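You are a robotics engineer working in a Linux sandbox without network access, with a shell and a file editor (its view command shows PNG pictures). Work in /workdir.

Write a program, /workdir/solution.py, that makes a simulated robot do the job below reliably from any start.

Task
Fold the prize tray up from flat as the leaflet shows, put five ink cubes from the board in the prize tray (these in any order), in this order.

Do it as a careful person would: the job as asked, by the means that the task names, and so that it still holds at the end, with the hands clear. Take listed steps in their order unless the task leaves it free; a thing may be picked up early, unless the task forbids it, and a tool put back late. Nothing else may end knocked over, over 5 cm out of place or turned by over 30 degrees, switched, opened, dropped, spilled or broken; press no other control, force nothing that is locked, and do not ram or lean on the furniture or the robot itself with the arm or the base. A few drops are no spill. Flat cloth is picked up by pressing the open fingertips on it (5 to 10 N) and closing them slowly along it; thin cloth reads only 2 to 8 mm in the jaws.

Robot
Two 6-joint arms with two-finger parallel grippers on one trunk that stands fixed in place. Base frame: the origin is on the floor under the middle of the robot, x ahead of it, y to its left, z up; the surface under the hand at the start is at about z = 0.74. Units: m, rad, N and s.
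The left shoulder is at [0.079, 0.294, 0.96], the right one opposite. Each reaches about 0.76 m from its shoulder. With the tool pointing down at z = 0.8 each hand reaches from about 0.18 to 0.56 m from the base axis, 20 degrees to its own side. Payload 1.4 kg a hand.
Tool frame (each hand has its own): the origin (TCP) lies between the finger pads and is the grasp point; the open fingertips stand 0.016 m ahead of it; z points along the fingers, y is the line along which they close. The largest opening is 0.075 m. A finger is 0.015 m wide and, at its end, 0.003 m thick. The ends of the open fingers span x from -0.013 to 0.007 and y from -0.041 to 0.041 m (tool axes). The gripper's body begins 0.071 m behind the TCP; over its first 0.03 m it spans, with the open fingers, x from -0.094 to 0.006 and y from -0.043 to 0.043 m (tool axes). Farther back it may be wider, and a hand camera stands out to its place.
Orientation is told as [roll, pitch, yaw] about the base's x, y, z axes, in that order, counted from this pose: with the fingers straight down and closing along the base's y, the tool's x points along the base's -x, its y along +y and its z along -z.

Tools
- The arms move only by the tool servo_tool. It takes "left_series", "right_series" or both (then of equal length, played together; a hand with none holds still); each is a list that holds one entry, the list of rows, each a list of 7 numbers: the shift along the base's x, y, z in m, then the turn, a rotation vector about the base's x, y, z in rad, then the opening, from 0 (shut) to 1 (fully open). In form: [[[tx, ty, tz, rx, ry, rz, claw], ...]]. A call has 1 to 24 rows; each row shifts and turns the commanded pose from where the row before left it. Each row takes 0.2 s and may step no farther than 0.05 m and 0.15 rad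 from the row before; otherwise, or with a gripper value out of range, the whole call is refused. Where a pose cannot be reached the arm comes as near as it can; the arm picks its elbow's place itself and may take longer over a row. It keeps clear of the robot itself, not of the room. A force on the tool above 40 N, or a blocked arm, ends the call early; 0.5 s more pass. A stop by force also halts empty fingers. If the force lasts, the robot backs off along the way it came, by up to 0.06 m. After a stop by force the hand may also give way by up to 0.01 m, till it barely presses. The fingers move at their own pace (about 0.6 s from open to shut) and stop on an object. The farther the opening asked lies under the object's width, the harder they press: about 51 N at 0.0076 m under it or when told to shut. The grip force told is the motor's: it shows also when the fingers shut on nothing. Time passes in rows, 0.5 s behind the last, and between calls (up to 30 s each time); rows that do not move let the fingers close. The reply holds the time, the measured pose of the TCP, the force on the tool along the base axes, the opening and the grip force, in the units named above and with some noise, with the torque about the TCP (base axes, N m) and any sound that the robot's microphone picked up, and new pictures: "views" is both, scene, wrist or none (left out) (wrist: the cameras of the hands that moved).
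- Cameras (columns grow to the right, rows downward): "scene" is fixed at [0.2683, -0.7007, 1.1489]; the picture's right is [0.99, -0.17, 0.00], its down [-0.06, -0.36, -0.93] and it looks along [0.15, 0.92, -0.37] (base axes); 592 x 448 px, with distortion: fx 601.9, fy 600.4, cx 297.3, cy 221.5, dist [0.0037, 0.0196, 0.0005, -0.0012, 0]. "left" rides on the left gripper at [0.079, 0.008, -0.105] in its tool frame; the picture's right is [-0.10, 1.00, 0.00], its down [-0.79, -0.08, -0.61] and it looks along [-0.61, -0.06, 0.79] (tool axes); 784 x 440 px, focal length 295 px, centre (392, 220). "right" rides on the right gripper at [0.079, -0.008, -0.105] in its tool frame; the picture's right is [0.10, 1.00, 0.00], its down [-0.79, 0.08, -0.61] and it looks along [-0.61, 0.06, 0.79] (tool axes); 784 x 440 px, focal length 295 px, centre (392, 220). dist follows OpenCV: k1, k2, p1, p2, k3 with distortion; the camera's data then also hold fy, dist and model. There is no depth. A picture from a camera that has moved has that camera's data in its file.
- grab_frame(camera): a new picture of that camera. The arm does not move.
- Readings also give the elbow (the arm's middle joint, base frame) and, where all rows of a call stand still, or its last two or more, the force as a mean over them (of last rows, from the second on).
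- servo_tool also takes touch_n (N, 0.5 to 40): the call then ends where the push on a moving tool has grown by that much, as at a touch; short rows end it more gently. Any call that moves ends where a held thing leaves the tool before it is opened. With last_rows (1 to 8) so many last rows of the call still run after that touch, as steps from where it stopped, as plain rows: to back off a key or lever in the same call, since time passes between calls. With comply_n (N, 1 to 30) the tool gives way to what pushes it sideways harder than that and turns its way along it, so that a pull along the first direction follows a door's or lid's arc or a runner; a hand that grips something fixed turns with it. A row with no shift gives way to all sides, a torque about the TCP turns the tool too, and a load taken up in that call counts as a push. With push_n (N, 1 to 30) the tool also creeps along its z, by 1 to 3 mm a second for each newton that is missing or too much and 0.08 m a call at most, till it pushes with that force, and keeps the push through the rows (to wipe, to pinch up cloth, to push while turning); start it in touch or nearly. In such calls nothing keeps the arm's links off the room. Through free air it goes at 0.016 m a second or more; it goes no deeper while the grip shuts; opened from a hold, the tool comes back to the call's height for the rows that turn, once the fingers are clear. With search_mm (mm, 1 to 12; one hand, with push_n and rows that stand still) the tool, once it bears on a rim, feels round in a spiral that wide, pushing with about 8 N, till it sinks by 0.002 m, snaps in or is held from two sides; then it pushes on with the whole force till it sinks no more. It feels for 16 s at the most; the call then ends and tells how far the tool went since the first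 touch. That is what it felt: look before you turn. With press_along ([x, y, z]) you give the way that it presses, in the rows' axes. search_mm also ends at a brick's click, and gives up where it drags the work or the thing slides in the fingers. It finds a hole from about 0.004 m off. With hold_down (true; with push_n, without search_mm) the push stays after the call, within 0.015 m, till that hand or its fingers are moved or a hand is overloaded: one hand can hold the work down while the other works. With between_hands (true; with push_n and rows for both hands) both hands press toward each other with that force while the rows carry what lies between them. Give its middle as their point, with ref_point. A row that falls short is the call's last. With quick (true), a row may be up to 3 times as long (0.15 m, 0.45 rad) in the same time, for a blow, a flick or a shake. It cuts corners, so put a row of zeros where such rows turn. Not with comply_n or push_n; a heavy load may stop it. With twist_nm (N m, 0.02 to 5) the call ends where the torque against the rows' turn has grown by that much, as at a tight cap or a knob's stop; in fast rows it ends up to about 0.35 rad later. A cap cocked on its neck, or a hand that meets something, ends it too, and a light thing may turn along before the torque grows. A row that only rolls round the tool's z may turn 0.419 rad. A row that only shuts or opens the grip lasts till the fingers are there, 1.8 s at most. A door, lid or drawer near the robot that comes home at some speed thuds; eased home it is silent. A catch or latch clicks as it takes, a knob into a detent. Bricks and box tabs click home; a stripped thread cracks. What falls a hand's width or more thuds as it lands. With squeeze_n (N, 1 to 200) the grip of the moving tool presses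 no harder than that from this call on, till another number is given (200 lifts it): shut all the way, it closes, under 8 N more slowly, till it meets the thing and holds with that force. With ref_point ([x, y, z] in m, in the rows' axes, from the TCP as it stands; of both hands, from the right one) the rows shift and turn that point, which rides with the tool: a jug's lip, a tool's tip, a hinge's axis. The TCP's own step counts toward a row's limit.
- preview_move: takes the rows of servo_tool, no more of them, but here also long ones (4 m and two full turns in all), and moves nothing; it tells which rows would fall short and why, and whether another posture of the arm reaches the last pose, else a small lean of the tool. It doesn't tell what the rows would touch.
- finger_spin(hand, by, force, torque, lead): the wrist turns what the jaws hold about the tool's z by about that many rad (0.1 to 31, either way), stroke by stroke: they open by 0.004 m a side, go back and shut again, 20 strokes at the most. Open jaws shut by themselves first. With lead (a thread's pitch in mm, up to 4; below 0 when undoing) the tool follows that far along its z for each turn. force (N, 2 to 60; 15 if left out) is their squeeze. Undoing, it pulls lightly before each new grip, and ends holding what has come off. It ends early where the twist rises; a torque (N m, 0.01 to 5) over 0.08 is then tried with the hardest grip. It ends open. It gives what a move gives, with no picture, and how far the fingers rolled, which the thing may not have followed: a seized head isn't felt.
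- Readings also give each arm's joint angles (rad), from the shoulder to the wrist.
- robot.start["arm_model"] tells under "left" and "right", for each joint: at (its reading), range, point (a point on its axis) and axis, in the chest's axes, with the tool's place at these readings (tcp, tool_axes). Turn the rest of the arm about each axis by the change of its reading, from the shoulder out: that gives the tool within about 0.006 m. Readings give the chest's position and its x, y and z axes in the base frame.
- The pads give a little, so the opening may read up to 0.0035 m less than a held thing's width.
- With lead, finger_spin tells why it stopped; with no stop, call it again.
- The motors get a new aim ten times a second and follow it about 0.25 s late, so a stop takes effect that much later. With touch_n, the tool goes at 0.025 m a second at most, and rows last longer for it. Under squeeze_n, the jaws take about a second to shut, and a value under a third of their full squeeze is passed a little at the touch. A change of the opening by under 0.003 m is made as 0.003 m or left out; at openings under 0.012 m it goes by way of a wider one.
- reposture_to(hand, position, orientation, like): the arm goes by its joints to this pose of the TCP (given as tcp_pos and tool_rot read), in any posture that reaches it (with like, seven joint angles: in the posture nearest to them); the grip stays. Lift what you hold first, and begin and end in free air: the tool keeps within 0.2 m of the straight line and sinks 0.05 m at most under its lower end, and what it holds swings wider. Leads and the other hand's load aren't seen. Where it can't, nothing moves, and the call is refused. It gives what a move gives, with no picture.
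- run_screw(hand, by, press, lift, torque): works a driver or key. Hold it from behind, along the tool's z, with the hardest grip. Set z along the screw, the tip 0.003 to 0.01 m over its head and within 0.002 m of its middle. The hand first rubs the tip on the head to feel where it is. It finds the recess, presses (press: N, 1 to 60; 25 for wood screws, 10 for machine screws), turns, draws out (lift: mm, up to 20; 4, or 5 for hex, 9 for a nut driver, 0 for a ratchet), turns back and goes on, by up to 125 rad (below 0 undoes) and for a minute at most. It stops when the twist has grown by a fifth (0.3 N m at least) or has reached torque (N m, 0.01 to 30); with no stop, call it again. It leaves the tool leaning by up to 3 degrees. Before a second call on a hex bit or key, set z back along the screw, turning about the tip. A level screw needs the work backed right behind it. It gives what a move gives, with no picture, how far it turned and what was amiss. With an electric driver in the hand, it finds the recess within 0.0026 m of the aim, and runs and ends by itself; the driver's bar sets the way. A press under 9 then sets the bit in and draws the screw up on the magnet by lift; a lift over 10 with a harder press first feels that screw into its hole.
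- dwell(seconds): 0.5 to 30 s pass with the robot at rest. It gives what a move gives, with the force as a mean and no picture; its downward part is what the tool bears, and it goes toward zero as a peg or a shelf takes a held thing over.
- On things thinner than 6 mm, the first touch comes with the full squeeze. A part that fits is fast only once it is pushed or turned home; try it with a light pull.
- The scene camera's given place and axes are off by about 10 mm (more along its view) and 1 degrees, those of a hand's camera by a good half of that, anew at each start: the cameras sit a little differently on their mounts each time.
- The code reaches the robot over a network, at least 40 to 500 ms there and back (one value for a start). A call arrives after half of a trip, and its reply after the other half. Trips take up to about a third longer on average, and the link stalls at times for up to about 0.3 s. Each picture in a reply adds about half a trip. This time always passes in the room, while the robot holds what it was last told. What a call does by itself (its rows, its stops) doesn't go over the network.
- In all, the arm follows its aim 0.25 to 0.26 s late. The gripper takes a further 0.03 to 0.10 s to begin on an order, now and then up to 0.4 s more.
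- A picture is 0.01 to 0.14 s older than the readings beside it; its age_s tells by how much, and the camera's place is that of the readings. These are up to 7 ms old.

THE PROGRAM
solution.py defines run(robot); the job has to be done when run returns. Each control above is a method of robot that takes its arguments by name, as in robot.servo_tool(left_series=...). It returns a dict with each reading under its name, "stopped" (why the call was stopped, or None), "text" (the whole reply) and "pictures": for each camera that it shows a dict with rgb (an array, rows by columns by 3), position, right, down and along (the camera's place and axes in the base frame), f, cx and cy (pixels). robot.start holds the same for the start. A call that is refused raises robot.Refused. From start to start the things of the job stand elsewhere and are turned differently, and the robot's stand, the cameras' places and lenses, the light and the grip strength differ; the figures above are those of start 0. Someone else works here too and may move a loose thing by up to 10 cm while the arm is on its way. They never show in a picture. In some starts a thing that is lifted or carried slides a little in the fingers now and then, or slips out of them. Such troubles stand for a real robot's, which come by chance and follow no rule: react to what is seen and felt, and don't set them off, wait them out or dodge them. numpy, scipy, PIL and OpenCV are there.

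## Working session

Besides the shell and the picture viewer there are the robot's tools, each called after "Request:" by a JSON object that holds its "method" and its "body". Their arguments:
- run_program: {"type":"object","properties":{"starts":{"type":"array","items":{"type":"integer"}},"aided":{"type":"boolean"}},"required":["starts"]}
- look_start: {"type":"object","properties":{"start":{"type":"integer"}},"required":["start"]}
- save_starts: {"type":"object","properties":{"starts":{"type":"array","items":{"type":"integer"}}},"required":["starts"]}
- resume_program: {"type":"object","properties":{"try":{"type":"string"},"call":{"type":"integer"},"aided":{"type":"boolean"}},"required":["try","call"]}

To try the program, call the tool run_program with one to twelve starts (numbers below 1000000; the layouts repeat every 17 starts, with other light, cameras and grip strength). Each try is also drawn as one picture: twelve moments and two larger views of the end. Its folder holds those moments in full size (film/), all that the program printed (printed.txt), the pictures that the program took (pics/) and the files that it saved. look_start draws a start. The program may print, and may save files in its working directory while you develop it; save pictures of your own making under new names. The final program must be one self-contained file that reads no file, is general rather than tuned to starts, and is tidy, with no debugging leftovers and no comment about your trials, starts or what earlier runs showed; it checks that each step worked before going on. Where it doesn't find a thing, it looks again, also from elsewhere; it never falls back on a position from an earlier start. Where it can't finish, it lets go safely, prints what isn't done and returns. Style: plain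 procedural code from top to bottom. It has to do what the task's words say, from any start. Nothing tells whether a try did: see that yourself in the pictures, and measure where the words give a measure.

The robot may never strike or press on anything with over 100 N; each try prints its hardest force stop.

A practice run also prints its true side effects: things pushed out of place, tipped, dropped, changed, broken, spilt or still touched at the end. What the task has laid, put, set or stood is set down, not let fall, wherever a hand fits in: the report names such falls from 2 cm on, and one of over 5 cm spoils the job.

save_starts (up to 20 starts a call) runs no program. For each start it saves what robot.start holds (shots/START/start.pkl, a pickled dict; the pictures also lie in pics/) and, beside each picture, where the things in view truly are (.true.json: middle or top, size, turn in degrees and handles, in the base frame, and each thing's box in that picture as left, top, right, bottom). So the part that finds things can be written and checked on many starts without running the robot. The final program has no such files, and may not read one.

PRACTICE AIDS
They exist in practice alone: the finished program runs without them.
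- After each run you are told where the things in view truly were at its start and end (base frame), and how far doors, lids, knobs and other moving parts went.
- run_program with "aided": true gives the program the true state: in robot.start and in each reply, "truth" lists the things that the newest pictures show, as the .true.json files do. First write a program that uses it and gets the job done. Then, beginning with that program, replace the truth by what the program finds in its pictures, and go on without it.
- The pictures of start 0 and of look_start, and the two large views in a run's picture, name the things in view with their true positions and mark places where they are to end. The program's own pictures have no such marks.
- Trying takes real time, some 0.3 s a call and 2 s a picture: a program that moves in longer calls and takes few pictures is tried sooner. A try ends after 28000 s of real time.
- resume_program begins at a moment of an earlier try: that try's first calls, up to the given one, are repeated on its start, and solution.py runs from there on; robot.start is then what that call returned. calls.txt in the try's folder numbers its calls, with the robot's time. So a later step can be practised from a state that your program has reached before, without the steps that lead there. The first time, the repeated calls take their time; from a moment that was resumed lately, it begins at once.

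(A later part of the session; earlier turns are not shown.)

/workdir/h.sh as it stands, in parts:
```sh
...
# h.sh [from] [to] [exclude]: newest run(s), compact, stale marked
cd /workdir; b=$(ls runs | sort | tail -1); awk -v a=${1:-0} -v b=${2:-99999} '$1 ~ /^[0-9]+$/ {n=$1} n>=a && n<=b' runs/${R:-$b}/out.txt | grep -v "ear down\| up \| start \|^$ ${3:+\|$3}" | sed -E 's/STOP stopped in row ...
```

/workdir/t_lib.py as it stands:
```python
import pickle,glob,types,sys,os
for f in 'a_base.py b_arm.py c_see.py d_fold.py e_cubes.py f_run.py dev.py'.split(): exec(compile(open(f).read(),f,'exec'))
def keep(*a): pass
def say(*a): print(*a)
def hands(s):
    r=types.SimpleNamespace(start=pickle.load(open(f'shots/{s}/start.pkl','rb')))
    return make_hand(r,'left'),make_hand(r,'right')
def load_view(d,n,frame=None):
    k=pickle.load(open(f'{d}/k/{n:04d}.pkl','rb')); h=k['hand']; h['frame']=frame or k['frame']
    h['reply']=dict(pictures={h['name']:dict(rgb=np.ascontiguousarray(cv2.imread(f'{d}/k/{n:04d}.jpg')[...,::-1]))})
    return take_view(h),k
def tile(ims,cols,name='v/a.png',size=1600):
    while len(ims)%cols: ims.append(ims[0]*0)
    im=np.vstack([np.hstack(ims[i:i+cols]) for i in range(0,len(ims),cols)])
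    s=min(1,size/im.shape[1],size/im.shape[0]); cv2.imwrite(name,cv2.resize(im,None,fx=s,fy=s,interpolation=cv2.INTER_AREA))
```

```bash
cd /workdir; grep -E " == |LIFT|near|top |tuck 3|tuck 9|slid|shut|raised|STOP|heard|Error|STATE|ear swept|pressed" runs/073_start67/out.txt | sed -E 's/ l at [0-9,-]+ / /; s/\| [0-9]+,[0-9-]+,[0-9-]+/|/; s/ [bf]w:\([0-9]+\)//g; s/ H[0-9]+ / /' | awk '$1 ~ /^[0-9]+$/ {n=$1} n>=150' | cut -c1-150 | grep -v "LIFT" | head -130
```

```text
150 == 390,142,-90 bw:85 fw:3 lbe:-6 rbe:-6 
159 == 388,142,-90 bw:85 fw:16 lbe:-6 rbe:-6 
168 == 399,142,-91 bw:84 fw:28 lbe:(-6) rbe:-6 
177 == 400,142,-91 bw:84 fw:44 lbe:(-6) rbe:-6 
186 == 396,142,-91 bw:84 fw:55 lbe:(-6) rbe:-6 
193 == 395,142,-91 bw:84 fw:68 lbe:(-6) rbe:-6 
201 == 394,142,-91 bw:84 fw:76 lbe:(-6) rbe:-6 
209 == 392,142,-91 bw:84 fw:80 lbe:(-6) rbe:-6 
217 == 391,143,-91 bw:84 fw:82 lbe:(-6) rbe:-6 
STATE walls call 217 real 481 cpu 20
219 == 391,143,-91 bw:84 fw:82 lbe:-6 rbe:-6 
STATE held1_224 call 224 real 494 cpu 21
226 == 392,144,-91 bw:84 fw:82 lbe:-6 rbe:-6  v0,0
231 ear swept 149 e 2,-1,1 F -4,1,1 w0.0  | bw:82 lbe:149 rbe:-6 
234 == 392,144,-91 bw:78 fw:82 lbe:76 rbe:-6  v0,-2
239 ear swept 149 e -3,1,-1 F 4,2,-1 w0.0  | fw:80 lbe:76 lfe:152 rbe:-6 
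242 == 392,144,-91 bw:78 fw:76 lbe:76 lfe:78 rbe:-6  v0,-2
252 == 392,145,-91 bw:79 fw:80 lbe:76 lfe:78 liw:(7) rbe:-6  v0,4
265 == 392,145,-91 bw:79 fw:81 lbe:76 lfe:78 liw:(6) rbe:-6  v0,6
275 == 392,146,-91 bw:83 fw:81 lbe:76 lfe:78 liw:(12) rbe:-6  v0,10
284 == 393,146,-91 bw:85 fw:82 lbe:76 lfe:78 liw:(20) rbe:-6  v0,20
294 == 393,146,-91 bw:85 fw:82 lbe:76 lfe:78 liw:(26) rbe:-6  v0,28
304 == 393,147,-91 bw:85 fw:82 lbe:76 lfe:78 liw:(39) rbe:-6  v0,42
309 near 25 e -1,1,-1 F 3,2,23 w29.7  | lbe:76 lfe:78 liw:70 lwt:9 rbe:-6 
310 top 0 e -0,-1,-1 F 3,2,21 w21.6  | lbe:76 lfe:78 liw:82 lwt:9 rbe:-6 
311 top 9 e 0,-3,-1 F -0,6,20 w19.4  | lbe:76 lfe:78 liw:59 lwt:56 rbe:-6 
312 top 15 e 0,-3,-2 F 2,6,18 w14.7  | lbe:85 lfe:78 liw:11 lwt:113 rbe:-6 
315 == 393,147,-91 bw:85 fw:82 lbe:76 lfe:78 liw:(27) lwt:(59) rbe:-6  v4,88
321 raised 30 e -1,2,-2 F -3,1,-2 w1.3  | lbe:76 lfe:78 liw:27 low:25 lwt:50 rbe:-6 
322 raised 55 e -1,3,-1 F -1,1,-4 w1.3  | lbe:80 lfe:80 liw:17 low:50 lwt:38 rbe:-6 
323 raised 70 e -1,1,0 F -3,3,-1 w1.3  | lbe:85 lfe:84 liw:11 low:69 lwt:29 rbe:-6 
324 raised 80 e -1,2,0 F -4,4,-2 w1.3  | lbe:87 lfe:87 liw:7 low:79 lwt:25 rbe:-6 
325 raised 45 e 0,-1,2 F 2,-0,1 w1.3  | lbe:79 lfe:78 liw:19 low:49 lwt:43 rbe:-6 
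328 == 394,149,-91 bw:80 fw:78 lbe:76 lfe:(78) liw:23 low:(49) lwt:(45) rbe:-6  SEEN w 80 82 [-1: e 0 0 o 0 c 0] [+1: e 79 77 o 40 c 66]
STATE tuck1_329 call 329 real 711 cpu 30
335 tuck 9 36 38 e -0,2,-2 F 3,3,-1 w34.3  | lbe:85 lfe:86 liw:35 low:72 lwt:61 rbe:-6 
340 tuck 3 20 0 e -2,2,1 F -4,-1,0 w13.4  | lbe:89 lfe:89 liw:77 low:89 lwt:89 rbe:-6 
341 shut 13 e -2,0,1 F -3,1,1 w12.1  | lbe:90 lfe:90 liw:85 low:90 lwt:82 rbe:-6 
342 shut 32 e -2,2,1 F -4,0,2 w5.7  | lbe:90 lfe:90 liw:107 low:90 lwt:73 rbe:-6 
343 slid e -3,2,4 F 2,-1,21 w6.4  heard: click, click | lbe:90 lfe:90 liw:92 low:90 lwt:89 rbe:-6 
348 == 394,150,-91 bw:87 fw:87 lbe:90 lfe:(90) liw:(91) low:(89) lwt:89 rbe:-6  SEEN w 88 89 [-1: e 0 0 o 0 c 0] [+1: e 130 84 o 94 c 192]
STATE end1 call 353 real 754 cpu 31
355 == 394,149,-91 bw:87 fw:87 lbe:(90) lfe:(90) liw:91 low:(89) lwt:89 rbe:-6  SEEN w 79 89 [-1: e 0 0 o 0 c 0] [+1: e 130 84 o 94 c 192]
364 == 396,142,91 bw:89 fw:87 lbe:(90) lfe:(90) liw:91 low:(89) lwt:89 rbe:-6 
STATE held-1_369 call 369 real 790 cpu 34
371 == 396,143,91 bw:89 fw:87 lbe:90 lfe:90 liw:90 low:89 lwt:89 rbe:(-6)  v0,-2
377 ear swept 149 e 1,0,1 F -3,-1,-1 w0.0  | bw:89 lbe:90 lfe:90 liw:90 low:89 lwt:89 rbe:151 
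380 == 396,143,91 bw:89 fw:87 lbe:90 lfe:90 liw:90 low:89 lwt:89 rbe:77  v2,-4
386 ear swept 149 e -1,2,-0 F 5,-1,1 w0.0  | fw:87 lbe:90 lfe:90 liw:90 low:89 lwt:89 rbe:77 rfe:150 
389 == 397,144,91 bw:89 fw:87 lbe:90 lfe:90 liw:90 low:89 lwt:89 rbe:77 rfe:77  v2,-4
399 == 397,144,91 bw:92 fw:88 lbe:90 lfe:90 liw:90 low:89 lwt:89 rbe:77 rfe:77  v2,-2
411 == 397,144,91 bw:92 fw:88 lbe:90 lfe:90 liw:90 low:89 lwt:89 rbe:77 rfe:77 riw:(10)  v0,10
420 == 397,144,91 bw:92 fw:91 lbe:90 lfe:90 liw:90 low:89 lwt:89 rbe:77 rfe:77 riw:(16)  v0,18
430 == 397,144,91 bw:91 fw:91 lbe:90 lfe:90 liw:90 low:89 lwt:90 rbe:77 rfe:77 riw:(24)  v0,26
440 == 397,145,91 bw:91 fw:92 lbe:90 lfe:90 liw:90 low:89 lwt:90 rbe:77 rfe:77 riw:(33)  v0,36
449 == 397,145,91 bw:91 fw:92 lbe:90 lfe:90 liw:89 low:89 lwt:90 rbe:77 rfe:77 riw:(46)  v0,50
454 near 25 e 0,-2,-1 F -2,-4,22 w32.6  | lbe:90 lfe:90 liw:89 low:89 lwt:90 rbe:(77) rfe:77 riw:70 rwt:6 
455 top 0 e -0,1,-1 F -1,-2,22 w22.0  | lbe:90 lfe:(90) liw:89 low:89 lwt:90 rbe:77 rfe:77 riw:82 rwt:9 
456 top 9 e -0,3,-1 F -0,-7,20 w20.7  | lbe:90 lfe:(90) liw:89 low:89 lwt:90 rbe:77 rfe:77 riw:64 rwt:42 
457 top 15 e -0,3,-1 F -0,-7,19 w15.4  | lbe:90 lfe:(90) liw:89 low:89 lwt:90 rbe:77 rfe:82 riw:26 rwt:100 
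460 == 397,145,91 bw:91 fw:92 lbe:90 lfe:90 liw:89 low:89 lwt:90 rbe:77 rfe:77 riw:(37) rwt:(51)  v0,92
466 raised 30 e 3,-3,-6 F -0,-1,-5 w1.3  | lbe:90 lfe:90 liw:89 low:89 lwt:90 rbe:79 rfe:(77) riw:33 row:23 rwt:46 
467 raised 55 e 2,3,2 F 2,-2,-5 w1.3  | lbe:90 lfe:90 liw:89 low:89 lwt:90 rbe:86 rfe:(77) riw:19 row:61 rwt:24 
468 raised 70 e 1,-1,-1 F 5,-3,-3 w1.3  | lbe:90 lfe:90 liw:89 low:89 lwt:90 rbe:88 rfe:(77) riw:16 row:70 rwt:22 
469 raised 80 e 0,-3,-1 F 4,-4,-2 w1.3  | lbe:90 lfe:90 liw:89 low:89 lwt:90 rbe:88 rfe:(77) riw:11 row:79 rwt:20 
470 raised 45 e -1,3,4 F -3,2,-2 w1.3  | lbe:90 lfe:90 liw:89 low:89 lwt:90 rbe:86 rfe:(77) riw:23 row:56 rwt:32 
473 == 398,146,91 bw:87 fw:87 lbe:90 lfe:90 liw:89 low:89 lwt:90 rbe:(86) rfe:82 riw:28 row:(56) rwt:(37)  SEEN w 88 89 [-1: e 84 85 o 34 c 74] [+1: e
STATE tuck-1_474 call 474 real 1021 cpu 43
481 tuck 9 36 38 e 0,-0,0 F -5,-3,-2 w34.1  | lbe:90 lfe:(90) liw:89 low:89 lwt:90 rbe:88 rfe:88 riw:40 row:75 rwt:51 
486 tuck 3 20 0 e 2,0,14 F 1,1,31 w22.0  | lbe:90 lfe:(90) liw:89 low:89 lwt:90 rbe:108 rfe:108 riw:116 row:86 rwt:5 
487 shut 13 e -1,2,19 F -1,0,15 w21.6  | lbe:90 lfe:(90) liw:89 low:89 lwt:90 rbe:107 rfe:107 riw:117 row:86 rwt:5 
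488 shut 32 e -1,3,19 F -1,1,14 w19.8  | lbe:90 lfe:(90) liw:89 low:89 lwt:90 rbe:106 rfe:106 riw:123 row:87 
493 == 398,146,91 bw:92 fw:92 lbe:90 lfe:90 liw:89 low:89 lwt:90 rbe:(89) rfe:(89) riw:70 row:(76) rwt:30  SEEN w 94 90 [-1: e 96 127 o 50 c 98] [+1: 
STATE tuck-1_494 call 494 real 1096 cpu 44
501 tuck 9 36 38 e -0,0,1 F 1,-2,1 w34.1  | lbe:90 lfe:(90) liw:89 low:89 lwt:90 rbe:89 rfe:89 riw:70 row:77 rwt:30 
506 tuck 3 20 0 e 4,-3,16 F 1,-3,35 w27.7  | lbe:90 lfe:90 liw:89 low:89 lwt:90 rbe:96 rfe:(90) riw:108 row:73 rwt:12 
511 == 398,146,91 bw:92 fw:92 lbe:90 lfe:90 liw:89 low:89 lwt:90 rbe:(89) rfe:(90) riw:70 row:(67) rwt:30  SEEN w 94 90 [-1: e 96 127 o 48 c 102] [+1:
STATE tuck-1_512 call 512 real 1131 cpu 44
518 tuck 9 36 38 e 0,-1,-1 F -1,-2,-2 w34.1  | lbe:90 lfe:(90) liw:89 low:89 lwt:90 rbe:89 rfe:89 riw:70 row:73 rwt:30 
527 == 398,146,91 bw:92 fw:92 lbe:90 lfe:90 liw:89 low:89 lwt:90 rbe:(96) rfe:(89) riw:70 row:(66) rwt:30  SEEN w 94 90 [-1: e 94 127 o 48 c 102] [+1:
STATE tuck-1_528 call 528 real 1164 cpu 45
534 tuck 9 36 38 e -0,-1,-0 F -4,-3,-2 w34.3  | lbe:90 lfe:(90) liw:89 low:89 lwt:90 rbe:89 rfe:89 riw:70 row:73 rwt:30 
539 tuck 3 20 0 e 3,-2,16 F 1,-2,36 w26.0  | lbe:90 lfe:(90) liw:89 low:89 lwt:90 rbe:95 rfe:95 riw:108 row:74 rwt:11 
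540 shut 13 e -0,-2,22 F 3,-2,15 w26.0  | lbe:90 lfe:(90) liw:89 low:89 lwt:90 rbe:95 rfe:95 riw:106 row:74 rwt:14 
541 shut 32 e -1,-3,23 F 4,-3,17 w22.9  | lbe:90 lfe:(90) liw:89 low:89 lwt:90 rbe:96 rfe:96 riw:109 row:75 rwt:10 
546 == 399,146,91 bw:92 fw:92 lbe:90 lfe:90 liw:89 low:89 lwt:90 rbe:(96) rfe:(89) riw:70 row:(64) rwt:30  SEEN w 94 90 [-1: e 95 127 o 50 c 98] [+1: 
STATE tuck-1_547 call 547 real 1204 cpu 46
554 tuck 9 36 38 e 0,0,-1 F -4,-2,-0 w36.7  | lbe:90 lfe:(90) liw:89 low:89 lwt:90 rbe:89 rfe:89 riw:70 row:72 rwt:30 
563 == 399,147,91 bw:92 fw:92 lbe:90 lfe:90 liw:89 low:89 lwt:90 rbe:(96) rfe:(89) riw:70 row:(66) rwt:30  SEEN w 94 90 [-1: e 96 127 o 48 c 102] [+1:
STATE tuck-1_564 call 564 real 1234 cpu 47
571 tuck 9 36 38 e 1,1,-0 F -3,-2,-1 w34.5  | lbe:90 lfe:(90) liw:89 low:89 lwt:90 rbe:89 rfe:89 riw:70 row:76 rwt:30 
576 tuck 3 20 0 e 4,-3,16 F -2,-0,35 w26.8  | lbe:90 lfe:90 liw:89 low:89 lwt:90 rbe:92 rfe:(90) riw:105 row:73 rwt:14 
581 == 399,147,91 bw:92 fw:92 lbe:90 lfe:90 liw:89 low:89 lwt:90 rbe:(95) rfe:(89) riw:70 row:(66) rwt:30  SEEN w 94 90 [-1: e 96 127 o 48 c 102] [+1:
    raise ValueError('an end wall has not latched')
ValueError: an end wall has not latched
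592 == 398,146,91 bw:92 fw:92 lbe:(90) lfe:(90) liw:89 low:(89) lwt:90 rbe:89 rfe:89 riw:70 row:50 rwt:30 
STATE held-1_596 call 596 real 1294 cpu 49
598 == 398,146,91 bw:92 fw:91 lbe:90 lfe:90 liw:89 low:89 lwt:92 rbe:(89) rfe:(89) riw:70 row:(50) rwt:30  SEEN w 94 90 [-1: e 95 122 o 48 c 102] [+1:
STATE tuck-1_599 call 599 real 1301 cpu 49
606 tuck 9 36 38 e 0,0,0 F 2,-1,-1 w33.9  | lbe:90 lfe:90 liw:88 low:89 lwt:92 rbe:89 rfe:(89) riw:70 row:76 rwt:30 
615 == 398,146,91 bw:92 fw:92 lbe:90 lfe:90 liw:87 low:89 lwt:92 rbe:(89) rfe:(89) riw:70 row:(64) rwt:30  SEEN w 94 90 [-1: e 95 112 o 48 c 102] [+1:
STATE tuck-1_616 call 616 real 1335 cpu 50
623 tuck 9 36 38 e 0,-1,-0 F -4,-3,-2 w34.1  | lbe:90 lfe:90 liw:87 low:89 lwt:92 rbe:89 rfe:(89) riw:70 row:72 rwt:30 
632 == 399,147,91 bw:92 fw:92 lbe:90 lfe:90 liw:87 low:89 lwt:92 rbe:(89) rfe:(89) riw:70 row:(66) rwt:30  SEEN w 94 90 [-1: e 96 127 o 48 c 102] [+1:
STATE tuck-1_633 call 633 real 1368 cpu 51
639 tuck 9 36 38 e -0,-1,-1 F -2,-1,-3 w34.3  | lbe:90 lfe:90 liw:87 low:89 lwt:92 rbe:(89) rfe:89 riw:70 row:73 rwt:30 
648 == 399,147,91 bw:92 fw:92 lbe:90 lfe:90 liw:87 low:89 lwt:92 rbe:(89) rfe:(89) riw:70 row:(65) rwt:30  SEEN w 93 90 [-1: e 96 127 o 48 c 102] [+1:
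STATE tuck-1_649 call 649 real 1398 cpu 51
656 tuck 9 36 38 e -0,-1,-1 F -1,-2,0 w34.3  | lbe:90 lfe:90 liw:87 low:89 lwt:92 rbe:(89) rfe:89 riw:70 row:72 rwt:30 
661 tuck 3 20 0 e 4,-3,16 F 3,-2,36 w27.3  | lbe:90 lfe:90 liw:87 low:89 lwt:92 rbe:93 rfe:(90) riw:106 row:72 rwt:14 
666 == 399,147,91 bw:92 fw:92 lbe:90 lfe:90 liw:87 low:89 lwt:92 rbe:(89) rfe:(90) riw:70 row:(50) rwt:30  SEEN w 94 90 [-1: e 96 127 o 48 c 102] [+1:
    raise ValueError('an end wall has not latched')
ValueError: an end wall has not latched
677 == 398,146,91 bw:92 fw:92 lbe:(90) lfe:(90) liw:87 low:(89) lwt:92 rbe:89 rfe:89 riw:70 row:50 rwt:30  SEEN w 94 80 [-1: e 96 127 o 48 c 102] [+1:
STATE held-1_682 call 682 real 1460 cpu 53
684 == 399,147,91 bw:92 fw:92 lbe:90 lfe:90 liw:87 low:89 lwt:92 rbe:(89) rfe:(89) riw:70 row:(50) rwt:30  SEEN w 94 90 [-1: e 95 127 o 48 c 102] [+1:
STATE tuck-1_685 call 685 real 1467 cpu 54
692 tuck 9 36 38 e -0,-0,-0 F -3,-3,-2 w34.1  | lbe:90 lfe:90 liw:87 low:89 lwt:92 rbe:(89) rfe:89 riw:70 row:74 rwt:30 
697 tuck 3 20 0 e 4,-3,17 F -0,-2,36 w27.5  | lbe:90 lfe:90 liw:87 low:89 lwt:92 rbe:95 rfe:(90) riw:104 row:71 rwt:15 
702 == 399,147,91 bw:92 fw:92 lbe:90 lfe:90 liw:87 low:89 lwt:92 rbe:(96) rfe:(89) riw:70 row:(68) rwt:30  SEEN w 94 90 [-1: e 96 127 o 48 c 102] [+1:
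STATE tuck-1_703 call 703 real 1498 cpu 54
710 tuck 9 36 38 e 1,-1,-0 F 0,-1,-2 w34.1  | lbe:90 lfe:90 liw:87 low:89 lwt:92 rbe:89 rfe:(89) riw:70 row:74 rwt:30 
715 tuck 3 20 0 e 4,-2,16 F 1,-2,35 w26.4  | lbe:90 lfe:90 liw:87 low:89 lwt:92 rbe:96 rfe:(90) riw:108 row:74 rwt:12 
716 shut 13 e -0,-4,22 F 1,-0,16 w26.2  | lbe:90 lfe:90 liw:87 low:89 lwt:92 rbe:96 rfe:(90) riw:105 row:74 rwt:15 
717 shut 32 e -0,-4,23 F -4,-2,15 w22.4  | lbe:90 lfe:90 liw:87 low:89 lwt:92 rbe:97 rfe:(90) riw:110 row:75 rwt:10 
722 == 399,147,91 bw:92 fw:92 lbe:90 lfe:90 liw:86 low:89 lwt:92 rbe:(97) rfe:(89) riw:70 row:(50) rwt:30  SEEN w 94 90 [-1: e 95 127 o 50 c 96] [+1: 
STATE tuck-1_723 call 723 real 1536 cpu 55
730 tuck 9 36 38 e 0,0,-0 F 1,-2,-3 w34.5  | lbe:90 lfe:(90) liw:86 low:89 lwt:93 rbe:89 rfe:89 riw:70 row:76 rwt:30 
735 tuck 3 20 0 e 3,-3,16 F 2,-2,36 w26.8  | lbe:90 lfe:90 liw:86 low:89 lwt:93 rbe:94 rfe:(90) riw:106 row:73 rwt:14 
740 == 399,147,91 bw:92 fw:92 lbe:90 lfe:90 liw:86 low:89 lwt:93 rbe:(89) rfe:(89) riw:70 row:(50) rwt:30  SEEN w 94 90 [-1: e 95 127 o 48 c 102] [+1:
```

```bash
cd /workdir; ls -d runs/*_start9 runs/*_start26 runs/*_start43 2>/dev/null; ls runs/073_start60/k | head -50 | tr '\n' ' '; python3 -c "
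import cv2, numpy as np
a=[cv2.imread('runs/073_start60/k/%04d.jpg'%n) for n in (3,21,22,23)]
cv2.imwrite('v/a.png', np.vstack([np.hstack(a[:2]),np.hstack(a[2:])]))"; awk '$1 ~ /^[0-9]+$/ {n=$1} n>=880' runs/073_start67/out.txt | grep -E " == |near|top |tuck 3|slid|shut|raised|STOP|heard|Error|pressed"  | sed -E 's/ l at [0-9,-]+ / /; s/\| [0-9]+,[0-9-]+,[0-9-]+/|/; s/ [bf]w:\([0-9]+\)//g; s/ H[0-9]+ / /; s/ l[a-z]+:[0-9()]+//g' | cut -c1-130 | tail -50
```

```text
runs/054_start9
runs/071_start9
0001.jpg 0001.pkl 0002.jpg 0002.pkl 0003.jpg 0003.pkl 0004.jpg 0004.pkl 0005.jpg 0005.pkl 0006.jpg 0006.pkl 0007.jpg 0007.pkl 0009.jpg 0009.pkl 0010.jpg 0010.pkl 0012.jpg 0012.pkl 0013.jpg 0013.pkl 0014.jpg 0014.pkl 0015.jpg 0015.pkl 0016.jpg 0016.pkl 0017.jpg 0017.pkl 0018.jpg 0018.pkl 0020.jpg 0020.pkl 0021.jpg 0021.pkl 0022.jpg 0022.pkl 0023.jpg 0023.pkl 0033.jpg 0033.pkl 0034.jpg 0034.pkl 0035.jpg 0035.pkl 0042.jpg 0042.pkl 0043.jpg 0043.pkl 889 tuck 3 20 0 e 4,-3,16 F 2,-2,35 w26.8  | rbe:95 rfe:(90) riw:107 row:74 rwt:13 
890 shut 13 e -0,-4,22 F 3,-1,16 w26.8  | rbe:95 rfe:(90) riw:105 row:74 rwt:15 
891 shut 32 e -0,-4,22 F 2,-2,17 w23.1  | rbe:96 rfe:(90) riw:110 row:75 rwt:10 
896 == 401,148,91 bw:92 fw:92 rbe:(96) rfe:(89) riw:70 row:(63) rwt:30  SEEN w 94 90 [-1: e 96 127 o 48 c 102] [+1: e 130 84 o 94 
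909 tuck 3 20 0 e 4,-4,17 F 1,-3,35 w27.3  | rbe:95 rfe:(90) riw:104 row:72 rwt:15 
914 == 401,149,91 bw:92 fw:92 rbe:(96) rfe:(89) riw:70 row:(67) rwt:30  SEEN w 94 90 [-1: e 95 127 o 48 c 102] [+1: e 130 84 o 94 
927 tuck 3 20 0 e 4,-3,17 F 1,-2,35 w27.3  | rbe:95 rfe:(90) riw:105 row:72 rwt:14 
932 == 401,149,91 bw:92 fw:92 rbe:(95) rfe:(89) riw:70 row:(50) rwt:28  SEEN w 94 90 [-1: e 95 127 o 48 c 100] [+1: e 130 84 o 94 
945 tuck 3 20 0 e 3,-3,17 F 4,-3,35 w28.6  | rbe:96 rfe:(91) riw:104 row:72 rwt:15 
950 == 401,149,91 bw:92 fw:92 rbe:(94) rfe:(89) riw:70 row:(65) rwt:30  SEEN w 93 90 [-1: e 96 127 o 48 c 102] [+1: e 130 84 o 94 
963 tuck 3 20 0 e 2,-2,16 F 5,-3,35 w26.8  | rbe:95 rfe:(90) riw:107 row:74 rwt:12 
968 == 401,149,91 bw:92 fw:92 rbe:(95) rfe:(89) riw:70 row:(69) rwt:30  SEEN w 94 90 [-1: e 95 127 o 48 c 102] [+1: e 130 84 o 94 
    raise ValueError('an end wall has not latched')
ValueError: an end wall has not latched
979 == 401,149,91 bw:92 fw:92 rbe:89 rfe:89 riw:70 row:50 rwt:30 
986 == 401,150,91 bw:92 fw:92 rbe:(89) rfe:(89) riw:70 row:(50) rwt:30  SEEN w 93 90 [-1: e 95 122 o 48 c 102] [+1: e 130 84 o 94 
998 tuck 3 20 0 e 2,-2,16 F 3,-2,34 w27.5  | rbe:94 rfe:(90) riw:107 row:74 rwt:12 
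999 shut 13 e -1,-2,22 F 1,-1,16 w27.5  | rbe:95 rfe:94 riw:106 row:74 rwt:14 
1000 shut 32 e -1,-3,22 F 1,-3,17 w23.5  | rbe:96 rfe:(94) riw:110 row:75 rwt:10 
1005 == 402,150,91 bw:92 fw:92 rbe:(101) rfe:(89) riw:70 row:(63) rwt:30  SEEN w 94 90 [-1: e 116 127 o 50 c 98] [+1: e 130 84 o 9
1018 tuck 3 20 0 e 3,-2,16 F 1,-3,34 w26.0  | rbe:95 rfe:95 riw:109 row:75 rwt:11 
1019 shut 13 e -1,-2,22 F 2,-2,14 w26.2  | rbe:95 rfe:95 riw:106 row:75 rwt:14 
1020 shut 32 e -1,-3,23 F -3,-3,15 w22.4  | rbe:96 rfe:(95) riw:110 row:76 rwt:10 
1025 == 402,150,91 bw:92 fw:92 rbe:(95) rfe:(89) riw:70 row:(64) rwt:30  SEEN w 94 90 [-1: e 96 127 o 48 c 102] [+1: e 130 84 o 94
1032 near 22 e 0,-3,-1 F -1,-3,23 w31.7  | rbe:(95) rfe:77 riw:70 rwt:30 
1033 top 0 e 0,1,-1 F -3,-2,21 w17.4  | rbe:77 rfe:77 riw:73 rwt:37 
1034 top 9 e 0,4,-1 F -0,-7,20 w14.3  | rbe:77 rfe:77 riw:30 rwt:87 
1035 top 15 e -0,4,-2 F -1,-7,20 w12.1  | rbe:77 rfe:78 riw:11 rwt:110 
1038 == 402,150,91 bw:91 fw:91 rbe:(77) rfe:78 riw:34 row:(3) rwt:(58)  v4,96
1044 raised 30 e 1,-2,-5 F 1,-1,-4 w1.3  | rbe:79 rfe:(78) riw:29 row:24 rwt:49 
1045 raised 55 e 1,-0,-1 F -1,-2,-4 w1.3  | rbe:86 rfe:(78) riw:16 row:55 rwt:34 
1046 raised 70 e 1,0,-1 F 5,-4,-2 w1.3  | rbe:88 rfe:(78) riw:9 row:71 rwt:28 
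1047 raised 80 e -0,-1,0 F 6,-3,-3 w1.3  | rbe:88 rfe:(78) riw:6 row:80 rwt:24 
1048 raised 45 e -1,1,3 F -4,2,-1 w1.3  | rbe:85 rfe:(78) riw:21 row:53 rwt:36 
1051 == 403,151,91 bw:87 fw:87 rbe:(85) rfe:82 riw:30 row:(53) rwt:(44)  SEEN w 89 88 [-1: e 83 83 o 28 c 84] [+1: e 130 84 o 94 c
1064 tuck 3 20 0 e -0,-1,-2 F -1,1,-3 w13.0  | rbe:90 rfe:90 riw:98 row:89 rwt:71 
1065 shut 13 e -0,-2,-0 F 1,0,0 w6.2  | rbe:90 rfe:90 riw:108 row:90 rwt:73 
1066 slid e 0,-2,1 F -1,-1,18 w6.2  | rbe:90 rfe:90 riw:96 row:90 rwt:84 
1067 slid e 0,-2,7 F -0,1,20 w6.4  heard: click, click | rbe:90 rfe:90 riw:93 row:90 rwt:88 
1072 == 403,151,91 bw:91 fw:89 rbe:(90) rfe:(90) riw:93 row:(89) rwt:86  SEEN w 91 93 [-1: e 84 122 o 88 c 190] [+1: e 130 84 o 94
```

View /workdir/v/a.png

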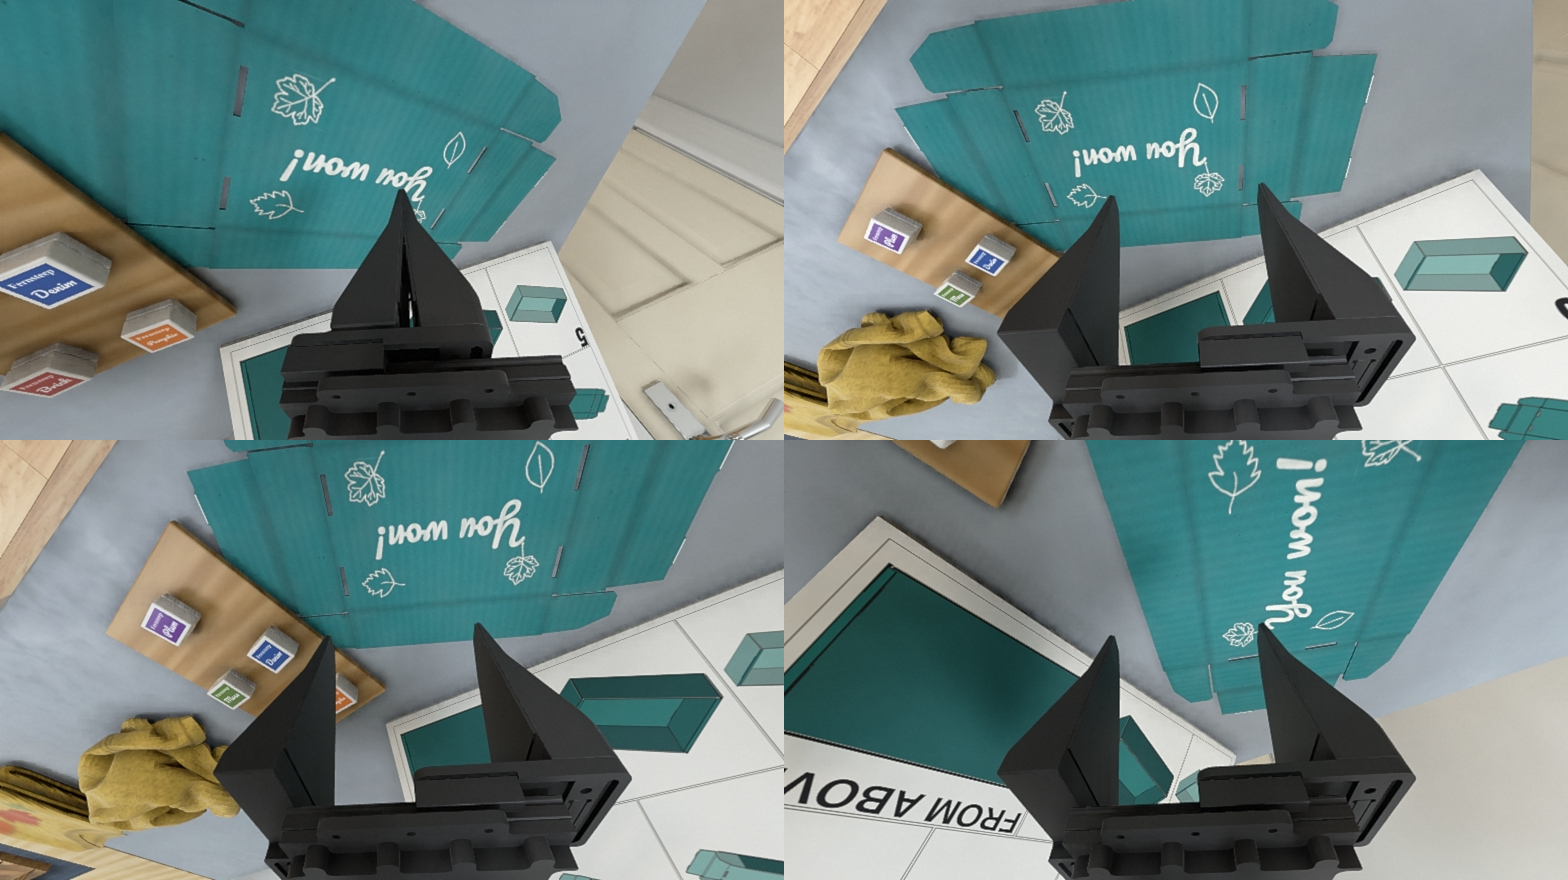

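```bash
cd /workdir; for d in runs/073_*; do echo $d $(tail -1 $d/calls.txt | cut -c1-80); done; for s in 56 61; do grep -B12 -A12 CRASH runs/073_start$s/out.txt | cut -c1-170 | grep -v "File\|\^\^"; done; ls runs/073_start75
```

```text
runs/073_start51 886 2085.0 s servo_tool
runs/073_start53 601 1377.6 s servo_tool
runs/073_start55 714 1653.9 s servo_tool
runs/073_start56 750 1840.0 s servo_tool
runs/073_start59 626 1263.6 s servo_tool
runs/073_start60 5371 12663.4 s servo_tool
runs/073_start61 792 1588.2 s servo_tool
runs/073_start63 650 1318.4 s servo_tool
runs/073_start65 768 1619.3 s servo_tool
runs/073_start66 1107 2250.2 s servo_tool
runs/073_start67 1166 2143.6 s servo_tool
runs/073_start75 732 1814.4 s servo_tool
plan right 0.222 22 [ 0.467 -0.166  0.029] 2.124 [-0.024  0.048  0.022] 90.63
730 cube [ 465.977 -165.927   30.385] [ 466.512 -165.557   28.981] 0.355
732 at cube r at 466,-166,17 e -0,-0,-0 F 0,0,2 w50.4   | 399,146,89 374,196,22 421,197,22 374,148,22 423,147,22 477,-167,30
733 gripped r at 465,-167,14 e -1,-1,-3 F -1,-1,1 w31.8   | 399,146,89 374,196,22 421,197,22 374,148,22 423,147,22 478,-168,30
734 lifted r at 466,-167,76 e 1,-0,1 F -2,0,-3 w31.8   | 399,146,89 374,196,22 421,197,22 374,148,22 423,147,22 478,-167,91
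735 over r at -26,46,77 e -2,-2,2 F 6,5,-1 w31.8   | 399,146,89 374,196,22 421,197,22 374,148,22 423,147,22 427,103,91
tray p0.50 0.50 [ 2. -1.] -0.2
738 low r at -26,48,14 e -2,0,-1 F -3,-2,-0 w31.8   | 399,146,89 374,196,22 421,197,22 374,148,22 423,147,22 422,103,28
739 low r at -23,47,14 e 1,-1,-1 F 8,9,0 w31.8   | 399,146,89 374,196,22 421,197,22 374,148,22 423,147,22 422,102,29
740 down r at -21,49,7 e 3,1,-2 F -5,-4,6 w31.8   | 399,146,89 374,196,22 421,197,22 374,148,22 423,147,22 420,101,22t1
742 opened r at -22,49,8 e -1,1,1 F 0,0,1 w41.8   | 399,146,89 374,196,22 421,197,22 374,148,22 423,147,22 419,101,22
743 risen r at -22,50,72 e -0,0,-3 F -1,-1,-2 w41.8   | 399,146,89 374,196,22 421,197,22 374,148,22 423,147,22 419,101,22
CRASH Traceback (most recent call last):
    return step(*arguments)
    raise ValueError('only %d ink cubes are seen in the tray' % len(inside))
ValueError: only 3 ink cubes are seen in the tray

dropped [-0.9, -0.7, -2.5]
inside p0.27 0.69 [-9.  3.] -1.0 [[-16.0, -1.0, 21.0], [-13.0, -51.0, 22.0], [-12.0, 44.0, 23.0], [33.0, -1.0, 22.0], [35.0, -49.0, 22.0]]
DONE 746
749 away l at 382,140,114 e 0,-0,-0 F -4,3,-0 w73.6 H0  | 399,146,89 374,196,22 421,197,22 374,148,22 423,147,22 419,101,22
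sight right 3 3 0.68
sight right 4 4 0.68
sight right 5 5 0.75
sight right 6 6 0.91
sight right 7 7 0.90
STATE cal call 19 real 60 cpu 5
21 == 492,270,-63 
29 LIFT v1 rest 0.0 wall x1 w46.8 g10 rolled 36 l at 59,4,23 e -6,1,-7 F -3,-0,21 w34.2 H1  | 492,270,-62 
33 == 490,269,-62 
40 LIFT v2 rest 2.0 wall x1 w58.5 g12 rolled 36 l at 55,-1,25 e -6,2,-8 F -3,-0,21 w43.5 H-0  | 493,270,-63 
43 == 493,268,-63 
52 LIFT v3 rest 0.0 wall x1 w40.5 g0 rolled 36 l at 65,8,21 e -6,1,-7 F -3,1,19 w27.3 H0  | 495,269,-63 
CRASH Traceback (most recent call last):
    return step(*arguments)
    bend_wall(hand, tray, side)
    look(hand, tray, side * WALL_HINGE * X, side * X)
    raise ValueError('the tray does not come into clear view')
ValueError: the tray does not come into clear view

cal.pkl
calls.txt
end1.pkl
end2.pkl
film
film.png
held-1_498.pkl
held1_273.pkl
k
out.txt
pics
printed.txt
solution.py
tuck-1_619.pkl
tuck1_442.pkl
tuck1_460.pkl
walls.pkl
```

```bash
cd /workdir; cat e_cubes.py; cat t_sur.py
```

```text
# ---------------------------------------------------------------- the ink cubes
# A cube is a frame on the table: 'c' is the middle of its top face.

SLOTS = [np.array([x, y, CARD + CUBE_HEIGHT]) for y in (0.048, 0, -0.048) for x in (-0.024, 0.024)]
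GRIP_DEPTH, GRIP_OPENING, CARRY_HEIGHT = 0.013, 0.05, 0.075


def fit_label(view, c, T):
    """Refine a cube's pose on the edges of its label; None if they don't show."""
    corners = np.array([[1, 1, 0], [-1, 1, 0], [-1, -1, 0], [1, -1, 0], [1, 1, 0]]) * LABEL / 2
    points, directions = points_along(corners[::-1], 0.002, 0.002)
    image = view['rgb'].min(2)

    def label(x):
        return seen_from(view, c + x[:3], about(UP, x[3]) @ T)

    x = np.zeros(4)
    for reach in (4, 2, 2):
        pixels, across = normals(label(x), points, directions)
        edges, rise = find_edges(image, pixels, across, reach)
        good = (rise > 0.08 * sample(image, edges + across)) & (sample(view['clear'], edges) > 0.99)
        x, misfits, _ = solve(lambda x: 3 * ((project(label(x), points) - edges) * across).sum(1)[good],
                              x, np.zeros(4), np.array([0.02, 0.02, 0.007, 0.2]), 1.5)
    return dict(c=c + x[:3], T=about(UP, x[3]) @ T) if np.sum(np.abs(misfits) < 2.5) > 0.55 * len(points) else None


def search_cubes(view, centre, reach):
    """The cubes that show around a place, by their coloured square labels in white rims."""
    cell = 0.001
    steps = np.arange(-reach, reach, cell)
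    grid = plane(centre[0] + steps, centre[1] + steps, centre[2])
    pixels = project(view, grid)
    rgb = sample(view['rgb'], pixels) + 10
    red, green, blue = np.moveaxis(rgb, 2, 0)
    colour = (1 - rgb.min(2) / rgb.max(2)) * (sample(view['clear'], pixels) > 0.99)
    teal = (red < 0.75 * green) & (np.abs(blue - green) < 0.25 * green)
    offsets = plane(np.arange(-23, 24) * cell, np.arange(-23, 24) * cell, 0.0)
    yaws, scores = np.arange(-45, 45, 7.5), []
    for yaw in yaws:
        sides = []
        for k in range(4):
            out, along = np.moveaxis((offsets @ yawed(yaw + 90 * k))[..., :2], 2, 0)
            inner, rim = (np.maximum(0, 1 - np.abs(out - at) / 0.0013) * (np.abs(along) < 0.011) for at in (LABEL / 2 - 0.002, LABEL / 2 + 0.0017))
            sides.append(cv2.filter2D(colour * ~teal, -1, inner / inner.sum()) - cv2.filter2D(colour, -1, rim / rim.sum()))
        scores.append(np.min(sides, 0))
    score, cubes = np.max(scores, 0), []
    for i, j in np.argwhere((score > 0.07) & (score == cv2.dilate(score, np.ones((31, 31), np.uint8)))):
        cube = fit_label(view, grid[i, j], yawed(yaws[np.argmax([layer[i, j] for layer in scores])]))
        if cube: cube['score'] = score[i, j]  # DEV
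        cubes += [cube] if cube else []
    return cubes


def add_new(cubes, seen):
    for cube in seen:
        if all(np.linalg.norm((cube['c'] - other['c'])[:2]) > 0.027 for other in cubes):
            cubes.append(cube)


def depth_in(points):
    """How far points that are given in the tray's frame lie inside its walls; below zero outside."""
    return (BOX[0] - np.abs(points[..., :2])).min(-1)


def to_tray(tray, points):
    return (TABLE['c'] + points - tray['c']) @ tray['T']


def to_table(tray, cube):
    return dict(c=tray['c'] + tray['T'] @ cube['c'] - TABLE['c'], T=tray['T'] @ cube['T'])


def take_turn(hands, hand):
    """Get the other hand out of the way."""
    for other in hands:
        if other is not hand and not other['parked']:
            park(other)


def cubes_in_tray(hands, tray):
    """Look into the tray from several stands. Gives the cubes in it, in its frame."""
    hand = hands[int(tray['c'][1] < 0.08)]
    take_turn(hands, hand)
    hand['frame'], cubes = tray, []
    for x, y, pitch in ((0, 0, 0), (0.02, 0.04, -15), (0, -0.04, -15), (-0.03, 0, 5)):
        go_near(hand, tray['T'].T @ [x, y, 0.12], tray['T'].T @ leaning(X, pitch) @ DOWN, OPEN, squeeze_n=200)
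        view = track(hand, tray)
        if not view:
            find_again(hand, tray)
            continue
        add_new(cubes, [cube for cube in search_cubes(view, SLOTS[0] * UP, 0.1) if depth_in(cube['c']) > 0])
        say('inside', DEV['track'], [(cube['c'] * 1000).round().tolist() for cube in cubes])  # DEV
        if len(cubes) == CUBES:
            break
    return cubes


def find_cubes(hands, tray, wanted):
    """Look the table over, stand by stand, until the wanted number of cubes outside the tray is known."""
    cubes = []
    stands = ((0.4, 0.14, 0), (0.5, 0.2, 12), (0.49, 0.04, 12), (0.31, 0.18, -15), (0.33, 0.03, -15), (0.42, 0.3, 0), (0.54, 0.12, 25))
    for hand, (x, y, pitch) in itertools.product(hands[::-1], stands):
        take_turn(hands, hand)
        hand['frame'] = TABLE
        go_near(hand, np.array([x, y * hand['sign'], 0.14]), leaning(X, pitch) @ DOWN, OPEN, height=0.12, squeeze_n=200)
        seen = search_cubes(take_view(hand), np.r_[pose(hand)[0][:2] + [0.02, 0], BOARD + CUBE_HEIGHT], 0.18)
        add_new(cubes, [cube for cube in seen if depth_in(to_tray(tray, cube['c'])) < 0])
        say(DEV['n'], 'cubes', [np.r_[cube['c'] * 1000, 100 * cube['score']].round().tolist() for cube in cubes])  # DEV
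        if len(cubes) >= wanted:
            break
    return cubes


def ease(hand, frame, top, direction, lean):
    """How well a hand reaches a cube whose top is at a place, looking and leaning in a direction; below zero if not at all."""
    hand['frame'], R = frame, leaning(direction, lean) @ facing(direction)
    spare = margin(hand, top - GRIP_DEPTH * UP, R)
    if spare > 0:
        spare = min(spare, margin(hand, np.r_[top[:2], CARRY_HEIGHT], R))
    nearest = min((frame['c'] + frame['T'] @ (top + R @ point))[0] for point in (hand['mount']['eye'], [-0.094, 0, -0.1]))
    return min(spare - 0.06, 0.35) - 4 * max(0, 0.2 - nearest)


def hindrance(tray, cube, others, direction, lean):
    """How much the tray's walls and other cubes are in the way of the open fingers at a cube."""
    R = leaning(direction, lean) @ facing(direction)
    finger = points_along(FINGER, 0.004)[0] + GRIP_OPENING / 2 * Y - TIP
    points = cube['c'] - GRIP_DEPTH * UP + np.vstack([finger, finger * [1, -1, 1]]) @ R.T
    depths = depth_in(to_tray(tray, points[points[:, 2] < WALL + 0.003]))
    at_wall = depths.min(initial=1) < 0.004 and depths.max(initial=-1) > -0.002
    tips = [cube['c'] + s * 0.028 * R[:, 1] for s in (-1, 1)]
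    return at_wall + 0.2 * any(np.linalg.norm(other['c'] - tip) < 0.028 for other in others if other is not cube for tip in tips)


def plan_transfer(hands, tray, cubes, others, slot):
    """The easiest way to bring one of the cubes to a slot, or None."""
    plans = []
    for hand, lean in itertools.product(hands, (0, 12, 22, 30)):
        picks = []
        for cube, k in itertools.product(cubes, range(4)):
            direction = yawed(90 * k) @ cube['T'][:, 0]
            picks.append((ease(hand, TABLE, cube['c'], direction, lean) - hindrance(tray, cube, cubes + others, direction, lean), cube, direction))
        pick = max(picks, key=lambda option: option[0], default=(-1,))
        if pick[0] > 0:
            put = max((ease(hand, tray, slot, yawed(yaw + skew) @ X, lean) - 0.002 * abs(skew), yaw + skew)
                      for yaw in range(0, 360, 90) for skew in (0, -18, 18))
            plans.append(dict(ease=min(pick[0], put[0]) * (1 - lean / 60), hand=hand, lean=lean, cube=pick[1], to_pick=pick[2],
                              slot=slot, to_put=yawed(put[1]) @ X))
    return max((plan for plan in plans if plan['ease'] > 0), key=lambda plan: plan['ease'], default=None)


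def plan_transfers(hands, tray, loose, inside):
    """Share the loose cubes out among the free slots, from the left, as far as the hands reach."""
    plans = []
    for slot in sorted(SLOTS, key=lambda slot: -slot @ tray['T'][1]):
        if len(inside) + len(plans) < CUBES and all(np.abs(slot - cube['c'])[:2].max() > 0.038 for cube in inside):
            left_over = [cube for cube in loose if all(cube is not plan['cube'] for plan in plans)]
            plan = plan_transfer(hands, tray, left_over, [to_table(tray, cube) for cube in inside], slot)
            plans += [plan] if plan else []
    return plans


def holds_cube(hand):
    return 'taken from' in hand and 0.026 < hand['width'] < 0.038 and hand['grip'] > 8


def pick_up(hand, cube, direction, lean):
    """Look at a cube from close by, grip it and lift it. False if it isn't there or isn't held."""
    hand['frame'] = TABLE
    for _ in range(3):
        R = leaning(direction, lean) @ facing(direction)
        travel(hand, cube['c'] + 0.045 * UP, R, GRIP_OPENING, views='wrist', squeeze_n=200)
        seen = search_cubes(take_view(hand), cube['c'], 0.045)
        if not seen:
            return False
        before = cube['c']
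        cube.update(min(seen, key=lambda other: np.linalg.norm(other['c'] - before)))
        direction = max((yawed(90 * k) @ cube['T'][:, 0] for k in range(4)), key=lambda axis: axis @ direction)
        say(DEV['n'], 'cube', cube['c'] * 1000, before * 1000, cube['score'])  # DEV
        if np.linalg.norm((cube['c'] - before)[:2]) < 0.015:
            break
    R, grip = leaning(direction, lean) @ facing(direction), cube['c'] - GRIP_DEPTH * UP
    hand['taken from'] = cube['c'], R
    if place(hand, cube['c'] + 0.012 * UP, R) and place(hand, grip, R, step=0.012, tag='at cube') and pose(hand)[0][2] < grip[2] + 0.005:
        glide(hand, [(None, None, 0.0), (), ()], squeeze_n=35, tag='gripped')
    if not holds_cube(hand):
        glide(hand, [(None, None, GRIP_OPENING), (), ()], squeeze_n=200)
    return glide(hand, [(np.r_[pose(hand)[0][:2], CARRY_HEIGHT], R)], mode='free', step=0.02, tag='lifted') and holds_cube(hand)


def set_down(hand, top, R):
    """Lower the held cube until it stands with its top at a place, and let it go. False if it meets something on the way."""
    grip = top - GRIP_DEPTH * UP
    if not (place(hand, grip + 0.045 * UP, R) and place(hand, grip + 0.006 * UP, R, step=0.012, tag='low')):
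        return False
    stands = holds_cube(hand) and pose(hand)[0][2] < grip[2] + 0.014
    if stands:
        glide(hand, [(grip, None, None, -4 * UP), ()], step=0.005, tag='down')
        glide(hand, [(*pose(hand), None, -1 * UP), ()])
        glide(hand, [(None, None, 0.042), (), ()], tag='opened')
    glide(hand, [(np.r_[pose(hand)[0][:2], CARRY_HEIGHT], R, None, 0 * UP)], step=0.015, tag='risen')
    return stands


def put_in(hand, tray, slot, direction, lean):
    """Carry the held cube over a slot, make sure of the tray's place and set the cube down there."""
    hand['frame'], R = tray, leaning(direction, lean) @ facing(direction)
    for _ in range(4):
        if ease(hand, tray, slot, direction, lean) < -0.04:
            break
        travel(hand, np.r_[slot[:2], CARRY_HEIGHT], R, height=CARRY_HEIGHT, views='wrist', tag='over')
        if not holds_cube(hand):
            break
        view = track(hand, tray)
        say('tray', DEV['track'])  # DEV
        if not view:
            find_again(hand, tray)
        elif view['moved'] < 0.012 and set_down(hand, slot, R):
            tray['filled'].append(slot)
            return True
    return False


def bring_nearer(hands, tray):
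    """Slide the tray toward where both hands reach into it, as far as the table is free."""
    way = np.linspace(tray['c'], [0.37, 0.1, TABLE['c'][2]], 9)
    clear = room_at(tray, way[:, None] + np.c_[BOX, np.zeros(4)] @ tray['T'].T).min(1) > 0.005
    take_turn(hands, hands[0])
    hands[0]['frame'] = tray
    carry(hands[0], tray, way[np.flatnonzero(np.r_[True, clear[1:]])[-1]], 0)


def put_back(hand):
    """Return a cube that is still held to where it was taken from."""
    hand['frame'] = TABLE
    for _ in range(3):
        if holds_cube(hand):
            top, R = hand['taken from']
            travel(hand, np.r_[top[:2], CARRY_HEIGHT], R, height=CARRY_HEIGHT)
            set_down(hand, top, R)


def move_cube(hands, tray, plan):
    """Bring a cube to its slot. False if that went amiss."""
    hand, cube, lean = plan['hand'], plan['cube'], plan['lean']
    say('plan', hand['name'], plan['ease'], lean, cube['c'], heading(plan['to_pick']), plan['slot'], heading(tray['T'] @ plan['to_put']))  # DEV
    take_turn(hands, hand)
    done = pick_up(hand, cube, plan['to_pick'], lean) and put_in(hand, tray, plan['slot'], plan['to_put'], lean)
    put_back(hand)
    return done


def reseat(hands, tray, inside):
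    """If more cubes lie in the tray than were set down there, one has fallen in: take it up and set it down. True if so."""
    filled = tray['filled']
    if len(inside) <= len(filled):
        return False
    *others, fallen = sorted(inside, key=lambda cube: min((np.linalg.norm(cube['c'] - slot) for slot in filled), default=0))
    say('reseat', fallen['c'])  # DEV
    if not any(move_cube(hands, tray, plan) for plan in plan_transfers(hands, tray, [to_table(tray, fallen)], others)):
        filled.append(fallen['c'])
    return True


def fill_tray(hands, tray):
    tray['filling'] = True
    for attempt in range(7):
        inside = cubes_in_tray(hands, tray)
        if reseat(hands, tray, inside):
            continue
        if len(inside) >= CUBES:
            return
        loose = find_cubes(hands, tray, CUBES - len(inside))
        if not loose:
            break
        plans = plan_transfers(hands, tray, loose, inside)
        if len(plans) < min(len(loose), CUBES - len(inside)) and attempt % 2 == 0:
            bring_nearer(hands, tray)
            continue
        for plan in plans:
            if not move_cube(hands, tray, plan):
                break
    raise ValueError('only %d ink cubes are seen in the tray' % len(inside))
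exec(open('t_lib.py').read())
import time
def say(*a): out.append('%d>%d %s'%a[2:]+' n%d'%f['fitting'])
for d in sorted(sum([glob.glob('runs/%s*'%a) for a in sys.argv[1:]],[])):
    H={}
    for n in range(1,19):
        if not os.path.exists(f'{d}/k/{n:04d}.pkl'): continue
        k=pickle.load(open(f'{d}/k/{n:04d}.pkl','rb'))
        if 'wall' not in k['frame'] or k['hand']['width']>0.02: continue
        nm=k['hand']['name']
        if nm not in H:
            if H: print(d[5:],' | '.join(out))
            H[nm]=dict(errors=ERROR_MEAN.copy(),views=[],tray=dict(k['frame'])); out=[]
        S=H[nm]; h=k['hand']; h['errors']=S['errors']; h['frame']=S['tray']
        h['reply']=dict(pictures={nm:dict(rgb=np.ascontiguousarray(cv2.imread(f'{d}/k/{n:04d}.jpg')[...,::-1]))})
        t=time.time(); f=locate_camera(take_view(h)); t=time.time()-t
        if f['fitting']>=70:
            S['views']=learn_errors(h,S['tray'],S['views']+[f],0.1 if nm=='left' else 1e-5); S['errors']=h['errors']
        else: out.append('-')
    print(d[5:],' | '.join(out),'%.1fs'%t)
```

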